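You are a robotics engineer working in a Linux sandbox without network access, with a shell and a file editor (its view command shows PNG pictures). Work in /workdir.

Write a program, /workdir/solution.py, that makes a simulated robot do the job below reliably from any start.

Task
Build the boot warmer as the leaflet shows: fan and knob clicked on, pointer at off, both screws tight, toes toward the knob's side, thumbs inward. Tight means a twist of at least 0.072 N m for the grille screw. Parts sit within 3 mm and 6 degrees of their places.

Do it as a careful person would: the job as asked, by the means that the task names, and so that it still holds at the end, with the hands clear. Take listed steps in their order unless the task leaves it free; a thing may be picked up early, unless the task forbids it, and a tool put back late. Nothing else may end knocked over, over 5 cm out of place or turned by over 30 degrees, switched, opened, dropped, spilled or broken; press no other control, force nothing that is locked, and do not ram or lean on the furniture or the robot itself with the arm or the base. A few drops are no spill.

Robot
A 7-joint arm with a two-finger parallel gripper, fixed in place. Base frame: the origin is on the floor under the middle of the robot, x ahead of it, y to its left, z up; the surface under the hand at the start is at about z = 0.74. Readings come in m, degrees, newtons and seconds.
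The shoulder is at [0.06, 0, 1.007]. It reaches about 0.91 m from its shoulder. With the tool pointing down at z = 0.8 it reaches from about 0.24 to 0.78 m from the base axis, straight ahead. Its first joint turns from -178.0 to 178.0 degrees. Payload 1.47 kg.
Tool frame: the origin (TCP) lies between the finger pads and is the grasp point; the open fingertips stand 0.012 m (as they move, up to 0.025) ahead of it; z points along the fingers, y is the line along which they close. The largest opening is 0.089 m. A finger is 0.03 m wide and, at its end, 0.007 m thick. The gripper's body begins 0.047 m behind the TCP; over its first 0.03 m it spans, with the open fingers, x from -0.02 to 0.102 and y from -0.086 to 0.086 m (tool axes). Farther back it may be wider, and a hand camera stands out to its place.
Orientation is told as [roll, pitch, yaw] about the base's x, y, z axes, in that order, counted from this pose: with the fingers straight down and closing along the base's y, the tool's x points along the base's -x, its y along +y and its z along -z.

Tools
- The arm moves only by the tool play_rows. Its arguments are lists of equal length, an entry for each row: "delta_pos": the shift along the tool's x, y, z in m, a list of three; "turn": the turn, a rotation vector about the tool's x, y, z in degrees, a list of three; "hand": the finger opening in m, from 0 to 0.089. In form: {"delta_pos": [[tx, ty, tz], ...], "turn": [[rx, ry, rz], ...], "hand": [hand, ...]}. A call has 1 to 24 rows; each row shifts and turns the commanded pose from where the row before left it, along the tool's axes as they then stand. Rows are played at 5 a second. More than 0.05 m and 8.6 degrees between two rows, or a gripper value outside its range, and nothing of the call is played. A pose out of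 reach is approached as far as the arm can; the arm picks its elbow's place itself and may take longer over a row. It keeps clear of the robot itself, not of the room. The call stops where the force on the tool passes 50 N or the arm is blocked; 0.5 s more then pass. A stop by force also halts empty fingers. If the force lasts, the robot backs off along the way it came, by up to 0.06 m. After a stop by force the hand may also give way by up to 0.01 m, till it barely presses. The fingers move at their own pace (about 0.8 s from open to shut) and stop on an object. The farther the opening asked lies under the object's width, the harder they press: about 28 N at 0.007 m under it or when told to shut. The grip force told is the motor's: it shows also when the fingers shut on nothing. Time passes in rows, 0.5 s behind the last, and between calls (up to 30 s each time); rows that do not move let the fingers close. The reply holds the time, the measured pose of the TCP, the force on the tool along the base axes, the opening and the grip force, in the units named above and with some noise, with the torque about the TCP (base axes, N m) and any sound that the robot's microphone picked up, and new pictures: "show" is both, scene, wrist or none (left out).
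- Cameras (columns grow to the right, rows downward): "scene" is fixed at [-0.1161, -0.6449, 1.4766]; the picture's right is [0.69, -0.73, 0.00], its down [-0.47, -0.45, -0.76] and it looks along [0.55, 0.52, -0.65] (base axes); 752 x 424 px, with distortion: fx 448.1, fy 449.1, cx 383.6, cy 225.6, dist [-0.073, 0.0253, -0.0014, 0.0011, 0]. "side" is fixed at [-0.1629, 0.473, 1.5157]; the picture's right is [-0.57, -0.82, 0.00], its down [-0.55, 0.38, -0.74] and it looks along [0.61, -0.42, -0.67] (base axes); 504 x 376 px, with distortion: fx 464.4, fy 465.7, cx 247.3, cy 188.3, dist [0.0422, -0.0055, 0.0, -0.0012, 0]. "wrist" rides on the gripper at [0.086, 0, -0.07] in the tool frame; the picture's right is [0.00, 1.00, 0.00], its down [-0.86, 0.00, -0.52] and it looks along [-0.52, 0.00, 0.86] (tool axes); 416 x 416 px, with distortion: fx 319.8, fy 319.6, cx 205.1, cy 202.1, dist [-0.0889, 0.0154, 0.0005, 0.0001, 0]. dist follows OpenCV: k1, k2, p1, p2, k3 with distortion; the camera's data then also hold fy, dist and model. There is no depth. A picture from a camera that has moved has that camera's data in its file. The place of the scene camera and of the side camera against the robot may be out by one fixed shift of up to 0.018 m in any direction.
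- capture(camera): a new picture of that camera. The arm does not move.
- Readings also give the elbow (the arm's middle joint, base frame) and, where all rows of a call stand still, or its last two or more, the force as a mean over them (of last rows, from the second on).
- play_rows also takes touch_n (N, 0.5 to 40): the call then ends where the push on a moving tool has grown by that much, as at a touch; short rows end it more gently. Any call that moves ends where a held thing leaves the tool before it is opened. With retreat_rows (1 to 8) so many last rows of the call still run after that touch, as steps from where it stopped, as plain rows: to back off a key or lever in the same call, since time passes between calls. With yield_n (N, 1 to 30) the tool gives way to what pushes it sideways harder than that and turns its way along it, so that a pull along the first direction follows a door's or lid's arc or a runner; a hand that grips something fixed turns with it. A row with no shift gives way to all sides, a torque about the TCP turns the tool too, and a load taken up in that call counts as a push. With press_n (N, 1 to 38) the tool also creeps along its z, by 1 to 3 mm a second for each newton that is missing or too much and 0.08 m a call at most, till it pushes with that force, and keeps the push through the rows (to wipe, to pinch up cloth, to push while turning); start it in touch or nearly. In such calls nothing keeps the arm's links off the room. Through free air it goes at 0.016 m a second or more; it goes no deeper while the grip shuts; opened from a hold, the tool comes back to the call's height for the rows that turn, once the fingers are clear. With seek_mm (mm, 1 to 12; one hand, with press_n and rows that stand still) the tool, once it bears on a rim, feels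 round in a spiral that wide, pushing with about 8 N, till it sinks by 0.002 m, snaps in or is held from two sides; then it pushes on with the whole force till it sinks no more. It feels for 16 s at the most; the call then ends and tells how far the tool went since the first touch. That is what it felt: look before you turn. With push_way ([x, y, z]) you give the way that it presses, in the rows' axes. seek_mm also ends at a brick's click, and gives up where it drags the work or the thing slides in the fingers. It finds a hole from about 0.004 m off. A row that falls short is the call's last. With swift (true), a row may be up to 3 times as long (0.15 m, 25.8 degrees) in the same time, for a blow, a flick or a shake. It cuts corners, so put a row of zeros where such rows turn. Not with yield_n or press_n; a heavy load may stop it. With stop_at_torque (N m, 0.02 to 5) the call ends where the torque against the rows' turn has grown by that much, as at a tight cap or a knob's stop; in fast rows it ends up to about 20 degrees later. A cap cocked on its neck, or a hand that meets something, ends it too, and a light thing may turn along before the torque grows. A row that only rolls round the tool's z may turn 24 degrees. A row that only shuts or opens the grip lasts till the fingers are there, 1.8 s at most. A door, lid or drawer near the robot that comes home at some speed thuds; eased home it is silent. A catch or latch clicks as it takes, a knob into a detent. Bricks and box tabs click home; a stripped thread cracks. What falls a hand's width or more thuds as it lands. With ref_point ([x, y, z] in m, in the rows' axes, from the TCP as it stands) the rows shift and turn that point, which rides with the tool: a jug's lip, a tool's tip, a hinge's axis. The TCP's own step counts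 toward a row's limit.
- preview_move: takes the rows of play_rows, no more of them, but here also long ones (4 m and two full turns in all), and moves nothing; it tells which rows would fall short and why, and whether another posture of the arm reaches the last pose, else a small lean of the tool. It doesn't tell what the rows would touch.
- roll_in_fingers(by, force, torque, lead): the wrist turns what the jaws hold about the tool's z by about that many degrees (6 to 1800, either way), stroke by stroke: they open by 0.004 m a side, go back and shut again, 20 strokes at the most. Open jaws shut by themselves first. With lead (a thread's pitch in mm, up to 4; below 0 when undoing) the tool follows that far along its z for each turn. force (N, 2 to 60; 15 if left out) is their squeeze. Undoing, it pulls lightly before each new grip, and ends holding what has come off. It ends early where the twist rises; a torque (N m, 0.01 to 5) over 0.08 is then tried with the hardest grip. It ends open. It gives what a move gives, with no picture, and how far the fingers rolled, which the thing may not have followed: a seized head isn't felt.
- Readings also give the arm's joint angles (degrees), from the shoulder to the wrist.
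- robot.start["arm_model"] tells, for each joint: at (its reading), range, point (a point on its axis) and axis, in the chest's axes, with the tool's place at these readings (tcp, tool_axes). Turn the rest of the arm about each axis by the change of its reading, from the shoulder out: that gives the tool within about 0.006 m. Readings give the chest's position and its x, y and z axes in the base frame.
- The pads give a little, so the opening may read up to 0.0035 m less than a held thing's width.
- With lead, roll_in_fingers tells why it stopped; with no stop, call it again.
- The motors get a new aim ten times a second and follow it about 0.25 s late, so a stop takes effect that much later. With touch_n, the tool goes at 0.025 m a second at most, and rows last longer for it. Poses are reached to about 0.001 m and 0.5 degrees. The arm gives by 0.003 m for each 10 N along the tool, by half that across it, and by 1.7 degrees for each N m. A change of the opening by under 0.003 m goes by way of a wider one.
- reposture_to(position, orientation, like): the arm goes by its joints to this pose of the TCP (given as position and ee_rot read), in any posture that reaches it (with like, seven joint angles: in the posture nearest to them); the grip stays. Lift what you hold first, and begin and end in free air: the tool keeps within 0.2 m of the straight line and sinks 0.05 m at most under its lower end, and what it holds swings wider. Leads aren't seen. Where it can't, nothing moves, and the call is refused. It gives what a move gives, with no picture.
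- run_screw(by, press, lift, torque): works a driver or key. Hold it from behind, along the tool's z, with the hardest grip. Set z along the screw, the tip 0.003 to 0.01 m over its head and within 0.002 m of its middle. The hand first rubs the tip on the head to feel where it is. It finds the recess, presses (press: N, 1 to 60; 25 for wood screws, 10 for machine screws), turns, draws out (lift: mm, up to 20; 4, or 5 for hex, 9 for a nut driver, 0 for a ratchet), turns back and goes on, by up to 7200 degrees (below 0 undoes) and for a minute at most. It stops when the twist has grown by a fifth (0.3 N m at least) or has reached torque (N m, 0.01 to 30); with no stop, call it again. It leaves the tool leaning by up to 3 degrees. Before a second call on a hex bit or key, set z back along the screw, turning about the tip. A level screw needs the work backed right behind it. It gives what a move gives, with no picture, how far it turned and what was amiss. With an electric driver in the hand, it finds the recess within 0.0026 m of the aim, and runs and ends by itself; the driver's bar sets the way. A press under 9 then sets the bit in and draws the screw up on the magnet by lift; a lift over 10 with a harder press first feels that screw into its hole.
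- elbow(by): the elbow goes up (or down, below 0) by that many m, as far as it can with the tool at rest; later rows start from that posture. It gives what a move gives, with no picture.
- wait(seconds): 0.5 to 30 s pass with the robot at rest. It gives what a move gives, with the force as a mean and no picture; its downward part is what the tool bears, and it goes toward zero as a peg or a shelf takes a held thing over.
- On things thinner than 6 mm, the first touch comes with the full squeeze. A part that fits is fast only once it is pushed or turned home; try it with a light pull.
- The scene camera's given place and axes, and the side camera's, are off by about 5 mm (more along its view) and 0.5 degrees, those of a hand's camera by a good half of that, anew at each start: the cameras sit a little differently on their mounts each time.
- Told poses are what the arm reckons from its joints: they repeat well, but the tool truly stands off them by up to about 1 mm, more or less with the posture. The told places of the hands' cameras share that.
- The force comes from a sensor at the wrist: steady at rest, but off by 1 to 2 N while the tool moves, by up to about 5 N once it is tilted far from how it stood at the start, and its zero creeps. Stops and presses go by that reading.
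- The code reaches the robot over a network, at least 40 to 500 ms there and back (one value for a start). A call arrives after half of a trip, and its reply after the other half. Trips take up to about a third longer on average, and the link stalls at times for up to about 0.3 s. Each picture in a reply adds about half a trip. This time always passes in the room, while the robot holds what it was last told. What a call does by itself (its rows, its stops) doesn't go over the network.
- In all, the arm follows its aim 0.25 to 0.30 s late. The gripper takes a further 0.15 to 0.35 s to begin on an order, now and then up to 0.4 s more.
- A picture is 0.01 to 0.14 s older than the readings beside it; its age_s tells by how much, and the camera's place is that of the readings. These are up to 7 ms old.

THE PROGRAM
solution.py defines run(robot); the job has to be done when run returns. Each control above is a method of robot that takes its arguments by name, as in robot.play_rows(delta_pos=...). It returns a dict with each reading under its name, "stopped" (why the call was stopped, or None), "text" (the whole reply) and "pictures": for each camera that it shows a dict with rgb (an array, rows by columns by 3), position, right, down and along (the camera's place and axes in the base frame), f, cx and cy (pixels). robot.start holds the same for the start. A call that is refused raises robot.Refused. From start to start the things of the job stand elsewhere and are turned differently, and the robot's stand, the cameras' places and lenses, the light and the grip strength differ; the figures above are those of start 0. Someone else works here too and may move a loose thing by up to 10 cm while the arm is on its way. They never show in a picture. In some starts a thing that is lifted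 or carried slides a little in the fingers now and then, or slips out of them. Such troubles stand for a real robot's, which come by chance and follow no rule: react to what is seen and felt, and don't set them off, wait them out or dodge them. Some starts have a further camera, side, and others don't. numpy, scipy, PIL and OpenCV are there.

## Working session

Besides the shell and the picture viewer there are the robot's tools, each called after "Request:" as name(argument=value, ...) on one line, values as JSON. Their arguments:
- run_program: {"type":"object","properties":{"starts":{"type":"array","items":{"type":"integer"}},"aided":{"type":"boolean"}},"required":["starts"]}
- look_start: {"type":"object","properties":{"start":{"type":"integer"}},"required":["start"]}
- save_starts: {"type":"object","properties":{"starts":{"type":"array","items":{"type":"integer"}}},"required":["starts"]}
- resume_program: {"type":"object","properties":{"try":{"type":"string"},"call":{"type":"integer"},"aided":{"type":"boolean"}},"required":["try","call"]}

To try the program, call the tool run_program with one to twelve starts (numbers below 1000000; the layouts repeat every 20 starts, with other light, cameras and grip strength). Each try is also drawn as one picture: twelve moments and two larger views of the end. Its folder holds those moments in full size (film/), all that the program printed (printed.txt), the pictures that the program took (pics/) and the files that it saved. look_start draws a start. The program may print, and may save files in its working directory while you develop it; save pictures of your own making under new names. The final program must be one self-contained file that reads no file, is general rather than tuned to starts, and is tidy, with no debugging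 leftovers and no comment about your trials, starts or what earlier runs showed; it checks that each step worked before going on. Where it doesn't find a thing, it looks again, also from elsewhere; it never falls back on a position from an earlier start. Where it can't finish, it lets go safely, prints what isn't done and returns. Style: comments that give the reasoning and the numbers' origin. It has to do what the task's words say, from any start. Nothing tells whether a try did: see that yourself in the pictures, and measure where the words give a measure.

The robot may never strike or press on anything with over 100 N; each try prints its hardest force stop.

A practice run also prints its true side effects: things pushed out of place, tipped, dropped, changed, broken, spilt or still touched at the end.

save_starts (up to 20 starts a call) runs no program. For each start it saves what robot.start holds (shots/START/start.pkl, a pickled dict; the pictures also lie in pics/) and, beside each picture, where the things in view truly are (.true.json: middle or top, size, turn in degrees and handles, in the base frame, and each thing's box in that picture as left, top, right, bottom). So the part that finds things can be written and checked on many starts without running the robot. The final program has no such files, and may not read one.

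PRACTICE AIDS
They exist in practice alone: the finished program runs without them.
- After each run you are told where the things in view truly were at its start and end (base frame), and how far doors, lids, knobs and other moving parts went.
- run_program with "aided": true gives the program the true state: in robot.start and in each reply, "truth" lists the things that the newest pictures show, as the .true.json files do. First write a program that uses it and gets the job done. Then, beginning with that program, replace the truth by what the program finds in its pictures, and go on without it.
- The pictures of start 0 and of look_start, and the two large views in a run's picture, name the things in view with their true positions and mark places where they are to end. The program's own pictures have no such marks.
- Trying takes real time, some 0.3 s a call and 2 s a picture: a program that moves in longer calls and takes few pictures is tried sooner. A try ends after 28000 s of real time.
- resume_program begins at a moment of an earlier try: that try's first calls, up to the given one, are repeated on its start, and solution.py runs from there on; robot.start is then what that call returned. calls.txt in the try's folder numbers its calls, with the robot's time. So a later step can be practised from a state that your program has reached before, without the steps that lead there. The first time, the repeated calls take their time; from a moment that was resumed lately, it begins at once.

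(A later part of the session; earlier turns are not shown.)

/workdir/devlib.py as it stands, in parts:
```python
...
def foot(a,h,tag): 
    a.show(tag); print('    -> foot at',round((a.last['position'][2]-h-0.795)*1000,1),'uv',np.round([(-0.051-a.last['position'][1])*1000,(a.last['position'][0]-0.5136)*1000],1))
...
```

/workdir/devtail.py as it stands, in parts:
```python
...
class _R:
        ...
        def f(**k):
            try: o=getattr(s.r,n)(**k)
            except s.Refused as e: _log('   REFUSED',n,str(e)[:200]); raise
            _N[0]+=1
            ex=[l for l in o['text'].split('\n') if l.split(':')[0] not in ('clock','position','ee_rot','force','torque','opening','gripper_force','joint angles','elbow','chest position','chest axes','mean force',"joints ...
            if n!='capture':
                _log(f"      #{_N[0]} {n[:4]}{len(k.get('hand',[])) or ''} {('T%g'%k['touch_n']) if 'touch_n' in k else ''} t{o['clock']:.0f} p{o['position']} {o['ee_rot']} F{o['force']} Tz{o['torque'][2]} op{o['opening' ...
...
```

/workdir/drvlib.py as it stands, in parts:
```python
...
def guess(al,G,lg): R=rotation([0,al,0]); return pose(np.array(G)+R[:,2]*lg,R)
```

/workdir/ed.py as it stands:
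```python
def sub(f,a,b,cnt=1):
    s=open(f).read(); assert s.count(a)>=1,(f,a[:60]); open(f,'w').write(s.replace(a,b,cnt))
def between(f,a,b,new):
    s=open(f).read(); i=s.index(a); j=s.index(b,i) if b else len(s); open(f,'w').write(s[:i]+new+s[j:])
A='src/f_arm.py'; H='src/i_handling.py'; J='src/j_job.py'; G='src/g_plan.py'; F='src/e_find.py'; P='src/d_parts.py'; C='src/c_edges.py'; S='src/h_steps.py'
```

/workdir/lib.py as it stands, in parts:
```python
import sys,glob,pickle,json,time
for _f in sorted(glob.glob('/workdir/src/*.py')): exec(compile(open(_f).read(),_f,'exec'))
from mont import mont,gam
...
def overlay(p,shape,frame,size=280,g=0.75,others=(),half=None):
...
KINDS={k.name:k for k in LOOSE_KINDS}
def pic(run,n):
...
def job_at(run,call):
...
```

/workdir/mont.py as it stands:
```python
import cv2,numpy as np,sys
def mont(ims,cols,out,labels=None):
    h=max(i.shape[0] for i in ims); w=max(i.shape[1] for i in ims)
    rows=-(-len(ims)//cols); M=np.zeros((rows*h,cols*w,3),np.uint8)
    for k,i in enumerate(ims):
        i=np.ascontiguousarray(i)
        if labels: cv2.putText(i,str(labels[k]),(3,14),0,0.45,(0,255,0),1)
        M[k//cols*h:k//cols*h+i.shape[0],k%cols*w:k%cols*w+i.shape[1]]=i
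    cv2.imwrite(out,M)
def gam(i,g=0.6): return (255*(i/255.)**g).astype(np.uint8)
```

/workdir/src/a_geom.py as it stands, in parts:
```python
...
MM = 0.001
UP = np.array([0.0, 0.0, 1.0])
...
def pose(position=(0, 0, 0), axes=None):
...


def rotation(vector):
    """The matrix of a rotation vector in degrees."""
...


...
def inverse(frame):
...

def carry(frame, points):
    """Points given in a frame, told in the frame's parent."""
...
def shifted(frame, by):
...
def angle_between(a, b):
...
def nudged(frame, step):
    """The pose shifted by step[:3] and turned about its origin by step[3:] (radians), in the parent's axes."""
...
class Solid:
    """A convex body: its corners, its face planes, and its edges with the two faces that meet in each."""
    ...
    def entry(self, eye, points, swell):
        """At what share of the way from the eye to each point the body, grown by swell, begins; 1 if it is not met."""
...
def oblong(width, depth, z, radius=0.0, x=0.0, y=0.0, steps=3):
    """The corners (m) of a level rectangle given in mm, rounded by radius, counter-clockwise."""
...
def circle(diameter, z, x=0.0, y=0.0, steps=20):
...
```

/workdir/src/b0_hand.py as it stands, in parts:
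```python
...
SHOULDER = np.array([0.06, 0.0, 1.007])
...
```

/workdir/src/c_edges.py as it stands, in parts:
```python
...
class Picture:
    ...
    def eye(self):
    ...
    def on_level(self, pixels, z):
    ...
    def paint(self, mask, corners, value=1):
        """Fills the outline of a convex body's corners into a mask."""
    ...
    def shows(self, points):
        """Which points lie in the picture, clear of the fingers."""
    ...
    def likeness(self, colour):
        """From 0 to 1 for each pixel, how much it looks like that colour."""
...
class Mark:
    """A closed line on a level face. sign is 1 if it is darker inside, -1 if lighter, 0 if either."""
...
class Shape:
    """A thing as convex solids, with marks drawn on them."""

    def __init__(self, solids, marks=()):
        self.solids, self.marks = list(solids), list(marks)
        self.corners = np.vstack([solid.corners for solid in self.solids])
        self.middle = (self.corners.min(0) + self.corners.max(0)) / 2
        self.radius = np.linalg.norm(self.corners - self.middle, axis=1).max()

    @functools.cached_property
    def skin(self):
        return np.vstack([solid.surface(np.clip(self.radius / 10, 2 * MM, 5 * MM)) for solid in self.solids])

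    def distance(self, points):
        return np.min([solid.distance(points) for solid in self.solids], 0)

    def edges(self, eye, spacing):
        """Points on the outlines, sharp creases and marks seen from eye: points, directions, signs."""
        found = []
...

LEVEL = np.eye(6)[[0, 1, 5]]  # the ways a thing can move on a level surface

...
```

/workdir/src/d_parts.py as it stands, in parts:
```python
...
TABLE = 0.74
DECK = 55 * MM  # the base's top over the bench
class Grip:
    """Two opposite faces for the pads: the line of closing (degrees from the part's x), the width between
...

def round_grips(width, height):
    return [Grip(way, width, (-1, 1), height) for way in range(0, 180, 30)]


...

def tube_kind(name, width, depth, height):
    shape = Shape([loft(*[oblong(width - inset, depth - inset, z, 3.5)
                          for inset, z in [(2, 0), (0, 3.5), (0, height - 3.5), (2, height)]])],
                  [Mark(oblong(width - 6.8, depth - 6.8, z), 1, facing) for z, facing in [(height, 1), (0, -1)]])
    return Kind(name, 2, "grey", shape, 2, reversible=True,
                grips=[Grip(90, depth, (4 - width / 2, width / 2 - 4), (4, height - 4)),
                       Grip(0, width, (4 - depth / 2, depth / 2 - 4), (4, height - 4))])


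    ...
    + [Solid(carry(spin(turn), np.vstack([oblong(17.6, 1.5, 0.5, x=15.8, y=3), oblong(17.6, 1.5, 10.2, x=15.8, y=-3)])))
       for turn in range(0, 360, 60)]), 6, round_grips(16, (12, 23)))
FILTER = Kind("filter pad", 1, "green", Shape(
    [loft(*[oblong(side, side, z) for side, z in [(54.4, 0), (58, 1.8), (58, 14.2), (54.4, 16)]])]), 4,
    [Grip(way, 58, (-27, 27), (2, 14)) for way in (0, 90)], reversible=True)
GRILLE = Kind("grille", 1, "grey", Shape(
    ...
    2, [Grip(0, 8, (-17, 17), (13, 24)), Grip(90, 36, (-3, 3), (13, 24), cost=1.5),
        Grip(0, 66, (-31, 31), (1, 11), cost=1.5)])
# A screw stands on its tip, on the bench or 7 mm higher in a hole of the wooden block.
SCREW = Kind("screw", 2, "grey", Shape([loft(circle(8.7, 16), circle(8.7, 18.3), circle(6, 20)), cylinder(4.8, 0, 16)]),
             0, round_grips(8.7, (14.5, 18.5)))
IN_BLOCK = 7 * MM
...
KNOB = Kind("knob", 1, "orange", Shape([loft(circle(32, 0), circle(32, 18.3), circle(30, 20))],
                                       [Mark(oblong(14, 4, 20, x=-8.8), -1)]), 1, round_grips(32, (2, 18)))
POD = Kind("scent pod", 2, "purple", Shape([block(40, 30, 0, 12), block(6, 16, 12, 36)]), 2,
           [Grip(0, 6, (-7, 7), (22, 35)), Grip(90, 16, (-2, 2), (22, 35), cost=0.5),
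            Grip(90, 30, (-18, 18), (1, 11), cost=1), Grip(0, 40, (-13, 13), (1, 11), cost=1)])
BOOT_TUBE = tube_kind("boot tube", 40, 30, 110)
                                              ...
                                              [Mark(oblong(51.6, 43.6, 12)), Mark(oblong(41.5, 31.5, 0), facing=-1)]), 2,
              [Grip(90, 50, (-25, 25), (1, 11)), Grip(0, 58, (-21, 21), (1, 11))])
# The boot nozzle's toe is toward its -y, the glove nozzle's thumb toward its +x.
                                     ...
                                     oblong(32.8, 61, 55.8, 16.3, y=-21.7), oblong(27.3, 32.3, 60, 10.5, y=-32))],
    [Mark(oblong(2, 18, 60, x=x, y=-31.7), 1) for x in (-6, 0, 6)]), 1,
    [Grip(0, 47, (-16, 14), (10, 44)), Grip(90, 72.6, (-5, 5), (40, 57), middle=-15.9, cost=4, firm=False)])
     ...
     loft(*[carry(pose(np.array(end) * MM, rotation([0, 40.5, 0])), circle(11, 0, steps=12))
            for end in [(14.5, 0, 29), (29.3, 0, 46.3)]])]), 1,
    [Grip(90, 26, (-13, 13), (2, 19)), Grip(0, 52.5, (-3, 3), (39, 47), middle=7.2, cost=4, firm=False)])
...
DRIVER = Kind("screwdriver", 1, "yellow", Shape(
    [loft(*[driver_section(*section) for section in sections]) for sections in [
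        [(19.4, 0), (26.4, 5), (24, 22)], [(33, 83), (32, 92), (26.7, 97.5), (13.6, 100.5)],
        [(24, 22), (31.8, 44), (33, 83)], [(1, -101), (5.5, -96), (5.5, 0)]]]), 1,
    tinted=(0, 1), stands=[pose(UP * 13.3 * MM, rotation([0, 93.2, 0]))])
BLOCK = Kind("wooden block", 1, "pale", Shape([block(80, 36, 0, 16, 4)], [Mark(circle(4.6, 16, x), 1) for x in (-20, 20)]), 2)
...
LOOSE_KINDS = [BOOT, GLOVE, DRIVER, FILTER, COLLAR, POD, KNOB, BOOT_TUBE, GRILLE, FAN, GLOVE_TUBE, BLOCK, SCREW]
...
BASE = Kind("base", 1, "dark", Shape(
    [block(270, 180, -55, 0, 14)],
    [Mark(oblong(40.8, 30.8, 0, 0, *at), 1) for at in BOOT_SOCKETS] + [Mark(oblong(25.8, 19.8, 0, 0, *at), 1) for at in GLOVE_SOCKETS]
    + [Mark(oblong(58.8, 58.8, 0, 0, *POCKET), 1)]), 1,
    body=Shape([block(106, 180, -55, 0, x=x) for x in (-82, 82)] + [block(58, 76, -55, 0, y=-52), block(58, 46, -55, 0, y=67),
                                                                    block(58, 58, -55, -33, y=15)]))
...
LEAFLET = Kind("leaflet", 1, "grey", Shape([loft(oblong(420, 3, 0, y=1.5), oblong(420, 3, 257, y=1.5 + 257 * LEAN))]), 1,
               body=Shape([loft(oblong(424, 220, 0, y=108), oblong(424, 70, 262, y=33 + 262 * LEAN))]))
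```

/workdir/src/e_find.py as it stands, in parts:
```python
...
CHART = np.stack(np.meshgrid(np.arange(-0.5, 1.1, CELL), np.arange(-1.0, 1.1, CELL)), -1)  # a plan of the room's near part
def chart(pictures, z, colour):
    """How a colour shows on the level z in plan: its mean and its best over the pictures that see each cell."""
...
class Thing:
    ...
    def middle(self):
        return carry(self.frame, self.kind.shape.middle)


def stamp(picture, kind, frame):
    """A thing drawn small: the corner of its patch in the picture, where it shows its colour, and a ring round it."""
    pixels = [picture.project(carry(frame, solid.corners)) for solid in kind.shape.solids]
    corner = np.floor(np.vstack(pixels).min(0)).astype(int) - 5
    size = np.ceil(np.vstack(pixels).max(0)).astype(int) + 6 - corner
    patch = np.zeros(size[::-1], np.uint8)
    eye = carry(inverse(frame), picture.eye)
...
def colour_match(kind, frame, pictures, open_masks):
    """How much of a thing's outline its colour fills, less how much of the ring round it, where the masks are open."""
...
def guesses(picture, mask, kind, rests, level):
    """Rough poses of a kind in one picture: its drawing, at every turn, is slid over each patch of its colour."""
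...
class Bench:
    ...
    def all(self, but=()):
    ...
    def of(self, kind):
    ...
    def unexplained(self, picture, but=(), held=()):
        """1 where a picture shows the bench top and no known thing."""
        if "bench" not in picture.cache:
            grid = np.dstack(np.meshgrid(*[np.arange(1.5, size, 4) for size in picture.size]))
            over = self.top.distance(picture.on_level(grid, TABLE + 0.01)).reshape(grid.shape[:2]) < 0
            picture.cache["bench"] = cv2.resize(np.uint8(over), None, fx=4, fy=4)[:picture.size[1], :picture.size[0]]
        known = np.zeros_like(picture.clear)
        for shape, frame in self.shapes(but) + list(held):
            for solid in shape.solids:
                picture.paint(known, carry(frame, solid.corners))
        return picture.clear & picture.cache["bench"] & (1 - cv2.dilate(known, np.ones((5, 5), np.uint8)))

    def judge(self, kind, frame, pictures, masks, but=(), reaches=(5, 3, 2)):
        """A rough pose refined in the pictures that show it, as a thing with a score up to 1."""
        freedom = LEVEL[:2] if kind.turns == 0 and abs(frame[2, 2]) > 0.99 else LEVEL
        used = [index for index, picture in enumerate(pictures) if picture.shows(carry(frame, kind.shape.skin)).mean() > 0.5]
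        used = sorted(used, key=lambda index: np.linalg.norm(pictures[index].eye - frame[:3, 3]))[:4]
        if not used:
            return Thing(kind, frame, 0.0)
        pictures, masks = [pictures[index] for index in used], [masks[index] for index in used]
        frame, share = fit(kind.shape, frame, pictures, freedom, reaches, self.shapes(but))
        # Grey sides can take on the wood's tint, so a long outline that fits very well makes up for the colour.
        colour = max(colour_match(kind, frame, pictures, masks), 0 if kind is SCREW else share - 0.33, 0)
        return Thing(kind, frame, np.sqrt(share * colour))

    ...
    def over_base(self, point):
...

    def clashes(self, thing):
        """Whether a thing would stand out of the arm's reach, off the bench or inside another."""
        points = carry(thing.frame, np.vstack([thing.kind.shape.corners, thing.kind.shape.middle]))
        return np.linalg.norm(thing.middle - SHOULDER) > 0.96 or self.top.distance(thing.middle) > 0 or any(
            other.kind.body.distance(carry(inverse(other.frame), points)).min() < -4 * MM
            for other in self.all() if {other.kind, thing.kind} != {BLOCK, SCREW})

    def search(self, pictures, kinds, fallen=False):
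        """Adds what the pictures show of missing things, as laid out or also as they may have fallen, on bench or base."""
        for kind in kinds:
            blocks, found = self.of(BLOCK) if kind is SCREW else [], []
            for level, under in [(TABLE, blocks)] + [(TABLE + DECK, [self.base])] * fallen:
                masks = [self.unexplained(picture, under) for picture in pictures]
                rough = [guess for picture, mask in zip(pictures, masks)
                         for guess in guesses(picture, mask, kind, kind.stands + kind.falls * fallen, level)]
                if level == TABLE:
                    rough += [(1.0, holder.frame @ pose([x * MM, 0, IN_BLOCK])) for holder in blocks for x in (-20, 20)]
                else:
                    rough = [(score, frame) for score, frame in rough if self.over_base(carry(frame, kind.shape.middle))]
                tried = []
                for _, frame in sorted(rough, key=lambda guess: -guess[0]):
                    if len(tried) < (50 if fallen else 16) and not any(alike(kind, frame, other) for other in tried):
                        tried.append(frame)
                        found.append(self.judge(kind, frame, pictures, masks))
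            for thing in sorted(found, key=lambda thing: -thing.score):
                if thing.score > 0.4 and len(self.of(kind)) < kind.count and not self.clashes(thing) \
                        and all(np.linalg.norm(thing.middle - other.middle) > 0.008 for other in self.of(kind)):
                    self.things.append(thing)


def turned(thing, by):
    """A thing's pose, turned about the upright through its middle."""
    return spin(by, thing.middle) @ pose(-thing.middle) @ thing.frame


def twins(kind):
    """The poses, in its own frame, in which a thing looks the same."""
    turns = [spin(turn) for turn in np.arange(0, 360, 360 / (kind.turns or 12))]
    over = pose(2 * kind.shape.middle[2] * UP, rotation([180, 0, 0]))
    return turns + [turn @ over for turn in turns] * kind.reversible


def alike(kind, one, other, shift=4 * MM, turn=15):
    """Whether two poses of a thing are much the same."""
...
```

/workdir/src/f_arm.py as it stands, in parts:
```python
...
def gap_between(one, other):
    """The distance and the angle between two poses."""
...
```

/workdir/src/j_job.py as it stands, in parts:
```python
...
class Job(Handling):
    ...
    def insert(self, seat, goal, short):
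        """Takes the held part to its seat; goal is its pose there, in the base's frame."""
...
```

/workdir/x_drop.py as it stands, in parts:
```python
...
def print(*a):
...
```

```bash
cd /workdir && cp -r src /tmp/src_035 && cat > /tmp/e1.py <<'E'
import sys; sys.path.insert(0,'/workdir')
from ed import *
# ---- parts
between(P,'def round_grips','    @functools.cached_property\n    def falls','''def round_grips(width, height, **more):
    return [Grip(way, width, (-1, 1), height, **more) for way in range(0, 180, 30)]


class Kind:
    """A sort of thing. turns is how often it looks the same in one turn (0: round), and tinted lists the solids that
    show its colour. stands are the poses in which it is laid out on the bench. Let go while it leans by no more than
    settles, it falls back on its foot: that is some 10 degrees short of having its middle over the foot's edge."""

    def __init__(self, name, count, colour, shape, turns, grips=(), tinted=None, stands=(np.eye(4),), body=None,
                 reversible=False, settles=0):
        self.name, self.count, self.colour, self.shape, self.turns = name, count, colour, shape, turns
        self.grips, self.stands, self.body, self.reversible = grips, list(stands), body or shape, reversible
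        self.tinted, self.settles = range(len(shape.solids)) if tinted is None else tinted, settles

''')
sub(P,'''       for turn in range(0, 360, 60)]), 6, round_grips(16, (12, 23)))''','''       for turn in range(0, 360, 60)], [Mark(circle(4.6, 0), 1, -1)]), 6,
    round_grips(16, (12, 23)) + [Grip(way, 45, (-12, 12), (1, 10), cost=3, firm=False) for way in (30, 90, 150)], settles=60)''')
sub(P,'for way in (0, 90)], reversible=True)','for way in (0, 90)], reversible=True, settles=60)')
sub(P,'''        Grip(0, 66, (-31, 31), (1, 11), cost=1.5)])''','''        Grip(0, 66, (-31, 31), (1, 11), cost=1.5)], settles=60)''')
sub(P,'0, round_grips(8.7, (14.5, 18.5)))','0, round_grips(8.7, (14.5, 18.5)) + round_grips(4.8, (1, 12), cost=3, firm=False))')
sub(P,'''                                       [Mark(oblong(14, 4, 20, x=-8.8), -1)]), 1, round_grips(32, (2, 18)))''','''                                       [Mark(oblong(14, 4, 20, x=-8.8), -1), Mark(circle(7, 0), 1, -1)]), 1,
            round_grips(32, (2, 18)), settles=45)''')
sub(P,'Grip(0, 40, (-13, 13), (1, 11), cost=1)])','Grip(0, 40, (-13, 13), (1, 11), cost=1)], settles=30)')
sub(P,'Grip(0, 58, (-21, 21), (1, 11))])','Grip(0, 58, (-21, 21), (1, 11))], settles=60)')
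sub(P,"for x in (-6, 0, 6)]), 1,","for x in (-6, 0, 6)] + [Mark(oblong(41, 31, 0), 1, -1)]), 1,")
sub(P,"for end in [(14.5, 0, 29), (29.3, 0, 46.3)]])]), 1,","for end in [(14.5, 0, 29), (29.3, 0, 46.3)]])], [Mark(oblong(26, 20, 0), 1, -1)]), 1,")
E
python3 /tmp/e1.py && cat > t3.py <<'E'
from lib import *
for k in LOOSE_KINDS:
    print(k.name,[(round(angle_between(f[:3,2],UP)),np.round(-f[2,:3],2).tolist(),round(carry(f,k.shape.middle)[2]*1e3)) for f in k.falls])
E
python3 t3.py; python3 - <<'E'
import sys; sys.path.insert(0,'/workdir')
import os; os.chdir('/workdir')
from lib import *
import re
j=job_at('035_start25',int(sorted(glob.glob('runs/035_start25/at*.p'))[0][-6:-2])); b=j.bench
print(np.round(b.top.corners[b.top.corners[:,2]>1][:,:2],3).tolist())
ims=[]
for run,n in [('035_start25',22),('035_start26',131),('035_start25',258),('035_start29',88),('035_start29',89),('035_start29',90)]:
    p=pic(run,n); j=job_at(run,int(sorted(glob.glob(f'runs/{run}/at*.p'))[0][-6:-2])); b=j.bench
    b.things=[Thing(KINDS[n],F) for n,F,_ in p.state['things']]
    m=b.unexplained(p); im=gam(p.rgb,.8)[...,::-1].copy(); cs,_=cv2.findContours(m,cv2.RETR_LIST,cv2.CHAIN_APPROX_SIMPLE); cv2.drawContours(im,cs,-1,(0,0,255),1); ims.append(im)
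mont(ims,3,'v/a.png',list(range(6)))
E
```

```text
boot nozzle [(58, [-0.0, -0.85, -0.52], 17), (87, [-0.91, -0.4, -0.05], 23), (87, [0.91, -0.4, -0.05], 23), (170, [0.0, 0.17, 0.99], 30), (87, [0.0, 1.0, -0.06], 36), (101, [-0.7, 0.7, 0.18], 38), (101, [0.7, 0.7, 0.18], 38), (118, [0.63, -0.63, 0.47], 39), (118, [-0.63, -0.63, 0.47], 39), (127, [0.21, -0.78, 0.6], 44), (127, [-0.21, -0.78, 0.6], 44)]
glove nozzle [(99, [-0.0, -0.99, 0.16], 10), (99, [0.0, 0.99, 0.16], 10), (67, [0.92, -0.0, -0.39], 21), (123, [0.6, 0.6, 0.54], 23), (123, [0.6, -0.6, 0.54], 23), (94, [-0.71, 0.71, 0.07], 23), (94, [-0.71, -0.71, 0.07], 23), (131, [0.75, -0.0, 0.66], 25), (85, [-1.0, -0.0, -0.08], 25), (135, [-0.5, -0.5, 0.71], 34), (135, [-0.5, 0.5, 0.71], 34), (180, [0.0, -0.0, 1.0], 35), (137, [-0.69, -0.0, 0.73], 36)]
screwdriver [(96, [-0.98, -0.19, 0.1], 12), (96, [-0.98, 0.19, 0.1], 12), (96, [-0.83, -0.55, 0.1], 12), (96, [-0.83, 0.55, 0.1], 12), (96, [-0.55, -0.83, 0.1], 12), (96, [-0.55, 0.83, 0.1], 12), (96, [-0.19, -0.98, 0.1], 12), (96, [-0.19, 0.98, 0.1], 12), (96, [0.83, 0.55, 0.1], 12), (96, [0.83, -0.55, 0.1], 12), (96, [0.55, 0.83, 0.1], 12), (96, [0.55, -0.83, 0.1], 12), (96, [0.19, 0.98, 0.1], 12), (96, [0.19, -0.98, 0.1], 12), (25, [0.35, 0.24, -0.91], 94), (25, [0.35, -0.24, -0.91], 94), (25, [-0.08, -0.41, -0.91], 94), (25, [-0.08, 0.41, -0.91], 94), (25, [-0.41, 0.08, -0.91], 94), (180, [0.0, -0.0, 1.0], 101), (0, [-0.0, -0.0, -1.0], 101)]
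filter pad [(45, [-0.71, -0.0, -0.71], 25), (90, [-1.0, -0.0, -0.0], 29)]
drip collar [(180, [0.0, -0.0, 1.0], 6), (90, [-0.0, -1.0, -0.0], 25), (90, [-1.0, -0.0, -0.0], 29), (90, [-0.71, 0.71, -0.0], 36), (90, [-0.71, -0.71, -0.0], 36)]
scent pod [(106, [-0.0, -0.96, 0.28], 13), (125, [-0.82, -0.0, 0.58], 13), (180, [0.0, -0.0, 1.0], 18), (90, [-1.0, -0.0, -0.0], 20)]
knob [(180, [0.0, -0.0, 1.0], 10), (90, [-0.99, -0.16, -0.0], 16), (90, [-0.45, -0.89, -0.0], 16), (90, [-0.45, 0.89, -0.0], 16), (90, [-0.89, 0.45, -0.0], 16), (90, [0.16, -0.99, -0.0], 16), (90, [0.16, 0.99, -0.0], 16), (90, [0.89, 0.45, -0.0], 16), (90, [0.89, -0.45, -0.0], 16), (120, [-0.39, 0.77, 0.5], 18), (120, [-0.39, -0.77, 0.5], 18), (120, [0.14, 0.85, 0.5], 18), (120, [0.14, -0.85, 0.5], 18), (120, [-0.85, -0.14, 0.5], 18), (120, [-0.77, 0.39, 0.5], 18), (120, [0.61, 0.61, 0.5], 18), (120, [0.61, -0.61, 0.5], 18), (120, [0.85, -0.14, 0.5], 18)]
boot tube [(90, [0.0, 1.0, -0.0], 15), (90, [-1.0, -0.0, -0.0], 20), (90, [-0.71, 0.71, -0.0], 23)]
grille [(180, [0.0, -0.0, 1.0], 12), (150, [0.0, 0.5, 0.86], 20), (90, [-1.0, -0.0, -0.0], 33), (90, [0.69, -0.72, -0.0], 47), (90, [0.69, 0.72, -0.0], 47), (90, [0.0, 1.0, -0.0], 54)]
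fan wheel [(180, [0.0, -0.0, 1.0], 12), (137, [-0.09, -0.67, 0.73], 14), (103, [-0.9, -0.37, 0.23], 21), (77, [0.9, -0.37, -0.23], 24), (90, [-0.5, 0.87, -0.0], 25)]
glove tube [(90, [0.0, 1.0, -0.0], 10), (90, [-1.0, -0.0, -0.0], 13), (90, [-0.71, 0.71, -0.0], 14)]
wooden block [(180, [0.0, -0.0, 1.0], 8), (90, [-0.0, -1.0, -0.0], 18), (90, [-0.71, -0.71, -0.0], 39), (90, [0.71, -0.71, -0.0], 39), (90, [-1.0, -0.0, -0.0], 40)]
screw [(83, [-0.98, 0.16, -0.12], 4), (128, [-0.78, -0.12, 0.62], 9), (180, [0.0, -0.0, 1.0], 10)]
[[0.98, -0.73], [0.98, 0.335], [0.975, 0.615], [0.84, 0.62], [0.44, 0.62], [0.375, 0.615], [0.265, 0.51], [0.26, 0.195], [0.26, -0.28], [0.265, -0.81], [0.27, -0.815], [0.865, -0.815], [0.88, -0.81], [0.945, -0.78], [0.975, -0.75]]
```

View /workdir/v/a.png

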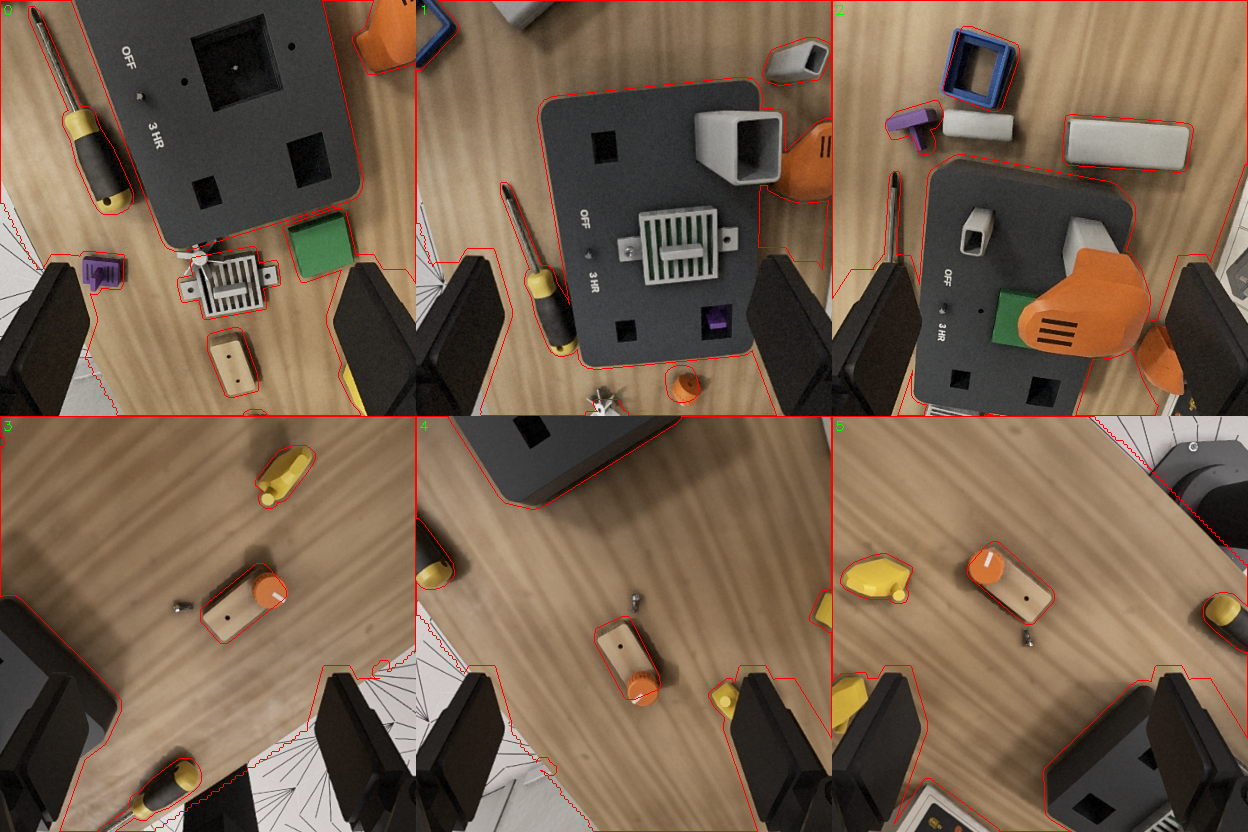

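```bash
cd /workdir && cat > /tmp/e2.py <<'E'
import sys; sys.path.insert(0,'/workdir')
from ed import *
between(P,'    @functools.cached_property\n    def falls','def tube_kind','''    @functools.cached_property
    def falls(self):
        """The other poses in which it may lie, some 25 degrees apart: first on those faces of its hull that hold its
        middle lowest, then in any way, since it may lean on something."""
        planes = Solid(self.shape.corners).planes
        downs = planes[np.argsort(-(planes[:, :3] @ self.shape.middle + planes[:, 3])), :3]
        taken, found = [-stand[2, :3] for stand in self.stands], []
        for down in np.vstack([downs, Rotation.random(300, random_state=0).apply(UP)]):
            same = np.array([rotation([0, 0, turn]) @ down for turn in np.arange(0, 360, 360 / (self.turns or 36))])
            same = np.vstack([same, same * [1, -1, -1]]) if self.reversible else same
            if (same @ np.transpose(taken)).max() < np.cos(np.radians(21)):
                taken.append(down)
                axes = Rotation.align_vectors([-UP], [down])[0].as_matrix()
                found.append(pose(UP * -(self.shape.corners @ axes[2]).min(), axes))
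        return found


''')
sub(P,'[(1, -101), (5.5, -96), (5.5, 0)]]]), 1,','[(1, -101), (5.5, -96), (5.5, 0)]]]), 0,')
sub(C,'LEVEL = np.eye(6)[[0, 1, 5]]  # the ways a thing can move on a level surface','FREE = np.eye(6)\nLEVEL = FREE[[0, 1, 5]]  # the ways a thing can move on a level surface')
# ---- finding
sub(F,'''        return carry(self.frame, self.kind.shape.middle)

''','''        return carry(self.frame, self.kind.shape.middle)

    @property
    def lean(self):
        """By how many degrees it is off standing on its foot."""
        angle = angle_between(self.frame[:3, 2], UP)
        return min(angle, 180 - angle) if self.kind.reversible else angle

''')
sub(F,"over = self.top.distance(picture.on_level(grid, TABLE + 0.01)).reshape(grid.shape[:2]) < 0","over = self.top.distance(picture.on_level(grid, TABLE + 0.005)).reshape(grid.shape[:2]) < -0.008")
sub(F,'''    def judge(self, kind, frame, pictures, masks, but=(), reaches=(5, 3, 2)):
        """A rough pose refined in the pictures that show it, as a thing with a score up to 1."""
        freedom = LEVEL[:2] if kind.turns == 0 and abs(frame[2, 2]) > 0.99 else LEVEL
''','''    def judge(self, kind, frame, pictures, masks, but=(), reaches=(5, 3, 2), freedom=LEVEL):
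        """A rough pose refined in the pictures that show it, as a thing with a score up to 1."""
        if freedom is LEVEL and kind.turns == 0 and abs(frame[2, 2]) > 0.99:
            freedom = LEVEL[:2]
''')
between(F,'    def search(self, pictures, kinds','def turned(','''    def search(self, pictures, kinds):
        """Adds what the pictures show of missing things as they are laid out."""
        for kind in kinds:
            blocks = self.of(BLOCK) if kind is SCREW else []
            masks = [self.unexplained(picture, blocks) for picture in pictures]
            rough = [guess for picture, mask in zip(pictures, masks) for guess in guesses(picture, mask, kind, kind.stands, TABLE)]
            rough += [(1.0, holder.frame @ pose([x * MM, 0, IN_BLOCK])) for holder in blocks for x in (-20, 20)]
            found = [self.judge(kind, frame, pictures, masks) for frame in distinct(kind, rough, 16)]
            for thing in sorted(found, key=lambda thing: -thing.score):
                if thing.score > 0.4 and len(self.of(kind)) < kind.count and not self.clashes(thing):
                    self.things.append(thing)

    def sightings(self, kind, pictures, near=None):
        """How a fallen thing may lie, on the bench, on the base or on another thing, the likeliest first; and the masks.

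        near is the thing as far as it is known; without it the whole of each picture is searched.
        """
        def is_unlike(other):
            return other.kind.colour != kind.colour and other.kind is not LEAFLET and (other.kind, kind.colour) != (DRIVER, "grey")

        but, rough = [near] * bool(near), []
        masks = [self.unexplained(picture, but + list(filter(is_unlike, self.all()))) for picture in pictures]
        for picture, mask in zip(pictures, masks):
            if near:
                area = np.zeros_like(mask)
                picture.paint(area, near.middle + (kind.shape.radius + 0.015) * np.array(list(itertools.product((-1, 1), repeat=3))))
                mask = mask & area
            top, outside = np.zeros_like(mask), self.unexplained(picture, self.things)
            picture.paint(top, carry(self.base.frame, BASE.shape.corners))
            for level, part in [(TABLE, mask & outside if kind.colour == "grey" else mask), (TABLE + DECK, mask * (mask & top).any())]:
                for _, frame in sorted(guesses(picture, part, kind, kind.stands + kind.falls, level), key=lambda guess: -guess[0])[:120]:
                    ray = picture.eye - carry(frame, kind.shape.middle)
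                    for height in (0, 8, 16) * bool(near) or (0,):
                        lifted = shifted(frame, ray * height * MM / ray[2])
                        if level == TABLE or self.over_base(carry(lifted, kind.shape.middle)):
                            used = [index for index, other in enumerate(pictures) if other.shows(carry(lifted, kind.shape.corners)).any()]
                            rough.append((colour_match(kind, lifted, [pictures[i] for i in used], [masks[i] for i in used]), lifted))
        found = [self.judge(kind, frame, pictures, masks, but, (8, 5, 3, 2)) for frame in distinct(kind, rough, 60)]
        return sorted(found, key=lambda thing: -thing.score), masks

    def examine(self, thing, pictures):
        """Finds from close pictures how a thing lies. It is taken to rest flat unless a leaning pose fits clearly better."""
        kind, but = thing.kind, [thing]
        found, masks = self.sightings(kind, pictures, thing)
        found.append(self.judge(kind, thing.frame, pictures, masks, but, (8, 5, 3, 2)))
        dice = np.random.default_rng(0)
        for count, shakes, spread in [(30, 1, 0), (6, 8, 1), (2, 8, 0.5)]:
            for frame in distinct(kind, [(other.score, other.frame) for other in found if not self.clashes(other, but)], count):
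                for _ in range(shakes):
                    centred = frame @ pose(kind.shape.middle)
                    start = nudged(centred, spread * dice.normal(size=6) * np.repeat([2.5 * MM, 0.15], 3)) @ pose(-kind.shape.middle)
                    found.append(self.judge(kind, start, pictures, masks, but, (8, 5, 3, 2, 2), FREE))
        best = max((other for other in found if not self.clashes(other, but)), key=lambda other: other.score, default=Thing(kind, thing.frame, 0))
        for rest in kind.stands + [twin for twin in twins(kind) if twin[2, 2] < 0][:1]:
            for level in (TABLE, TABLE + DECK) + (TABLE + IN_BLOCK,) * (kind is SCREW):
                axes = Rotation.align_vectors([UP], [best.frame[:3, :3] @ rest[2, :3]])[0].as_matrix() @ best.frame[:3, :3]
                flat = pose(best.middle - axes @ kind.shape.middle, axes)
                if gap_between(flat, best.frame)[1] < 12 and abs(flat[2, 3] - rest[2, 3] - level) < 4 * MM:
                    flat[2, 3] = rest[2, 3] + level
                    again = self.judge(kind, flat, pictures, masks, but)
                    best = again if again.score > 0.88 * best.score else best
        thing.frame, thing.score = best.frame, best.score


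def distinct(kind, scored, count):
    """The best so many of some (score, pose), without those that are much like a better one."""
    kept = []
    for _, frame in sorted(scored, key=lambda entry: -entry[0]):
        if len(kept) < count and not any(alike(kind, frame, other) for other in kept):
            kept.append(frame)
    return kept


''')
between(F,'    def clashes(self','    def search(self','''    def clashes(self, thing, but=()):
        """Whether a thing would be out of the arm's reach, off the bench or in it, or inside another."""
        points = carry(thing.frame, np.vstack([thing.kind.shape.corners, thing.kind.shape.middle]))
        if np.linalg.norm(thing.middle - SHOULDER) > 0.96 or self.top.distance(thing.middle) > 0 or points[:, 2].min() < TABLE - 4 * MM:
            return True
        return any(other.kind.body.distance(carry(inverse(other.frame), points)).min() < -4 * MM
                   or other.kind is thing.kind and np.linalg.norm(thing.middle - other.middle) < 8 * MM
                   for other in self.all(but) if {other.kind, thing.kind} != {BLOCK, SCREW})

''')
sub(F,'def twins(kind):','@functools.cache\ndef twins(kind):')
E
python3 /tmp/e2.py && python3 t3.py | awk '{print $1,$2,NF/5}' | head -13; cat > t4.py <<'E'
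from lib import *
def bench_for(run,n):
    p=pic(run,n); j=job_at(run,int(sorted(glob.glob(f'runs/{run}/at*.p'))[0][-6:-2])); b=j.bench; b.base.frame=p.state['base']
    b.things=[]
    for k,F,f in p.state['things']: t=Thing(KINDS[k],F); t.fitted=f; b.things.append(t)
    return b
def tr(pics,k,c):
    L=[t for p in pics for t in p.truth if k in t['name'] and np.linalg.norm(np.array(t['centre'])-c)<.04]
    return L and (np.round((np.array(L[0]['centre'])-c)*1e3).tolist(),L[0]['yaw'],L[0]['tilt'])
if __name__=='__main__':
  cases=[('035_start25','fan wheel',[21,22]),('035_start25','grille',[37,38]),('035_start25','screw',[48,49]),('035_start25','knob',[81,82]),('035_start26','fan wheel',[21,22]),('035_start26','filter pad',[26,27]),
  ('035_start26','knob',[66,67]),('035_start29','screw',[57,58]),('035_start29','knob',[88,89,90]),('035_start29','drip collar',[208,209]),('035_start29','boot nozzle',[219,220]),('035_start25','glove tube',[257,258]),('035_start26','screw',[49,50]),('035_start25','drip collar',[191,192]),('035_start26','boot nozzle',[146,147]),('035_start26','glove tube',[160,161])]
  ims=[]
  for run,k,ns in cases[int(sys.argv[1])::2]:
    pics=[pic(run,n) for n in ns]; b=bench_for(run,ns[0]); kind=KINDS[k]; t0=time.time()
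    found,_=b.sightings(kind,pics); found=[f for f in found if not b.clashes(f)]; t1=time.time()
    if not found: print(run,k,'none'); continue
    t=found[0]; s=t.score; b.things.append(t); b.examine(t,pics)
    print(run,k,f'{s:.2f}->{t.score:.2f}',np.round(t.middle*1e3).tolist(),round(angle_between(t.frame[:3,2],UP)),tr(pics,k,t.middle),f'{t1-t0:.0f}s {time.time()-t1:.0f}s',flush=True)
    ims+=[overlay(p,kind.shape,t.frame,200) for p in pics[:2]]
  mont(ims,4,f'v/a{sys.argv[1]}.png',list(range(len(ims))))
E
export OMP_NUM_THREADS=1 OPENBLAS_NUM_THREADS=1; python3 t4.py 0 > /tmp/o0 2>&1 & python3 t4.py 1 > /tmp/o1 2>&1; wait; cat /tmp/o0 /tmp/o1; python3 -c "
import cv2,numpy as np
a,b=[cv2.imread(f'v/a{i}.png') for i in (0,1)]; h=max(len(a),len(b)); cv2.imwrite('v/a.png',np.hstack([np.pad(x,((0,h-len(x)),(0,0),(0,0))) for x in (a,b)]))"
```

```text
boot nozzle 46.4
glove nozzle 45.4
screwdriver [(65, 6.2
filter pad 8.4
drip collar 26.4
scent pod 26.4
knob [(180, 46.2
boot tube 14.4
grille [(180, 26.2
fan wheel 11.4
glove tube 14.4
wooden block 26.4
screw [(83, 7.2
035_start25 fan wheel 0.66->0.69 [442.0, -264.0, 761.0] 24 ([1.0, -0.0, -1.0], 34.0, 24) 4s 7s
035_start25 screw 0.65->0.73 [581.0, -312.0, 747.0] 17 ([-0.0, 1.0, 3.0], -104.0, 180) 4s 3s
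035_start26 fan wheel 0.82->0.90 [431.0, -417.0, 749.0] 172 ([2.0, 7.0, 4.0], -12.0, 174) 4s 3s
035_start26 knob 0.84->0.84 [536.0, -374.0, 756.0] 90 [] 6s 5s
035_start29 knob none
035_start29 boot nozzle 0.72->0.82 [344.0, 438.0, 790.0] 29 ([-13.0, 7.0, -17.0], 65.0, 139) 7s 6s
035_start26 screw 0.69->0.74 [276.0, -38.0, 757.0] 73 [] 3s 1s
035_start26 boot nozzle 0.48->0.93 [432.0, 96.0, 802.0] 0 ([-0.0, -0.0, -2.0], -120.0, 0) 9s 9s
035_start25 grille 0.66->0.88 [461.0, -315.0, 761.0] 7 ([1.0, -1.0, -2.0], -9.0, 7) 6s 10s
035_start25 knob 0.88->0.90 [524.0, -444.0, 751.0] 178 [] 5s 5s
035_start26 filter pad 0.74->0.92 [379.0, -505.0, 757.0] 18 ([-1.0, -0.0, -1.0], -142.0, 18) 2s 3s
035_start29 screw 0.68->0.68 [267.0, 6.0, 747.0] 107 [] 3s 2s
035_start29 drip collar 0.84->0.85 [306.0, 132.0, 747.0] 178 ([1.0, -0.0, -1.0], 83.0, 180) 4s 4s
035_start25 glove tube 0.71->0.78 [450.0, 71.0, 749.0] 92 ([2.0, 0.0, -0.0], -85.0, 90) 4s 5s
035_start25 drip collar 0.54->0.78 [449.0, 131.0, 759.0] 0 ([4.0, -10.0, -13.0], -102.0, 0) 4s 5s
035_start26 glove tube 0.87->0.87 [515.0, 146.0, 752.0] 90 ([-0.0, -0.0, -0.0], 65.0, 90) 6s 4s
```

View /workdir/v/a.png

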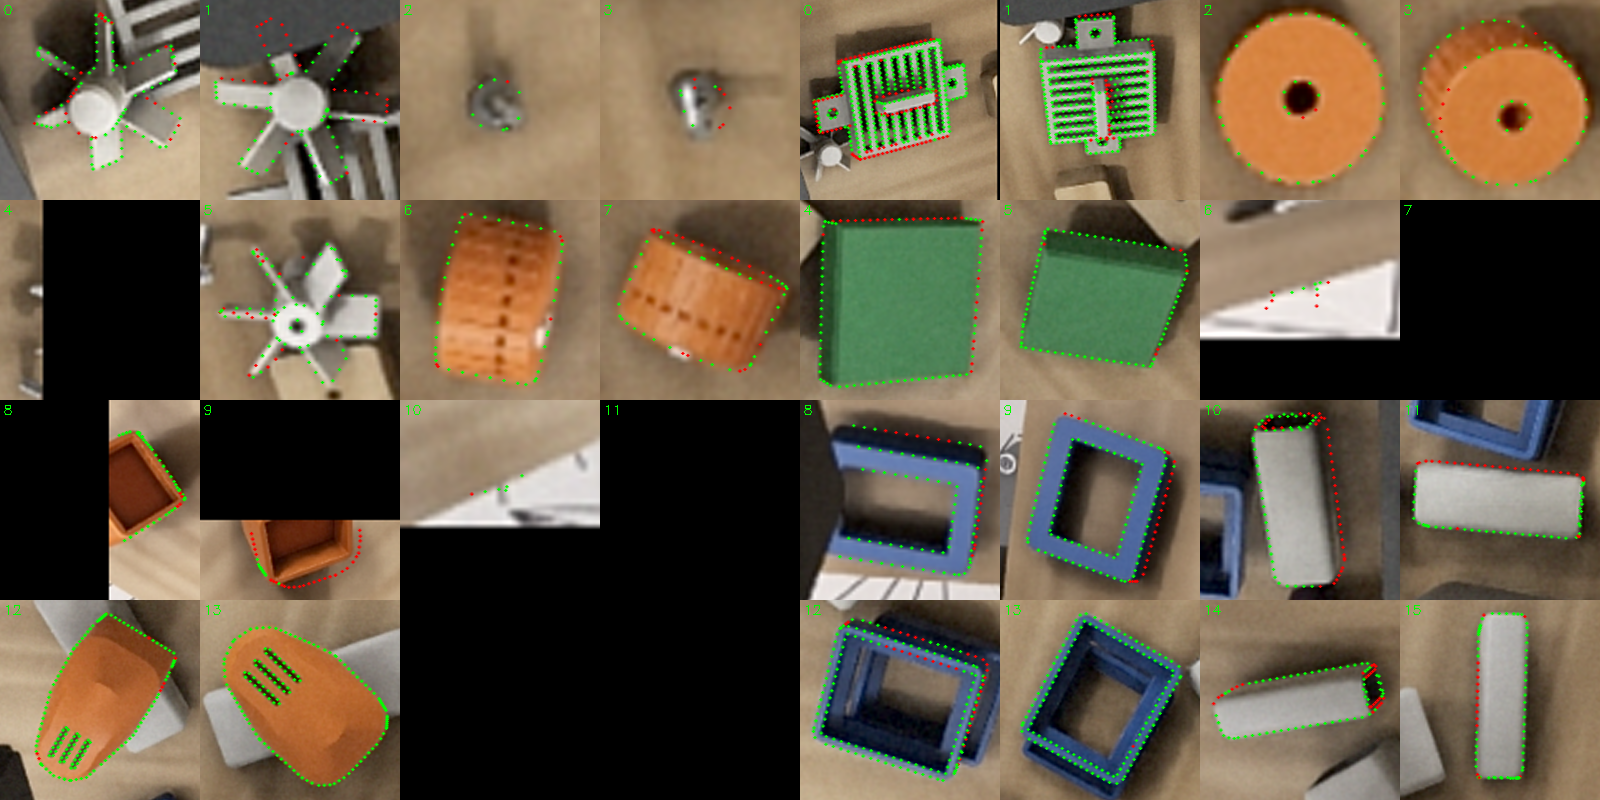

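```bash
cd /workdir && cat > t5.py <<'E'
from lib import *
ims=[]
for run in ['035_start25','035_start26','035_start29']:
    m=pic(run,20).state['mount']; ps=[]
    for n in range(1,30):
        p=pic(run,n)
        if p.state: break
        p.frame=p.told@m; ps.append(p)
    ps=ps[:-3]
    mean,best=chart(ps,TABLE,'wood')
    for a in (best>.6,mean>.55):
        a=cv2.morphologyEx(np.uint8(a),cv2.MORPH_OPEN,np.ones((3,3),np.uint8))>0
        a&=np.linalg.norm(CHART-[.6,0],axis=2)<.7
        print(run,len(ps),[round(float(CHART[a&(np.abs(CHART[...,1]-y)<.02)][:,0].min()),3) for y in (-.5,-.3,-.1,.1,.3,.45)])
for run,n in [('035_start25',258),('035_start26',131),('035_start29',89),('034_start21',100),('034_start28',100),('032_start1',60)]:
    p=pic(run,n); ims+=[gam(p.rgb,.8)[...,::-1].copy(),cv2.cvtColor(np.uint8(255*p.likeness('grey')),cv2.COLOR_GRAY2BGR)]
mont([cv2.resize(i,(300,300)) for i in ims],4,'v/a.png',list(range(12)))
E
python3 t5.py
```

```text
035_start25 14 [0.265, 0.265, 0.26, 0.26, 0.265, 0.265]
035_start25 14 [0.265, 0.265, 0.265, 0.265, 0.265, 0.265]
035_start26 14 [0.265, 0.265, 0.255, 0.26, 0.28, 0.32]
035_start26 14 [0.265, 0.265, 0.265, 0.265, 0.28, 0.32]
035_start29 14 [0.265, 0.265, 0.26, 0.26, 0.265, 0.27]
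035_start29 14 [0.265, 0.265, 0.265, 0.265, 0.265, 0.27]
```

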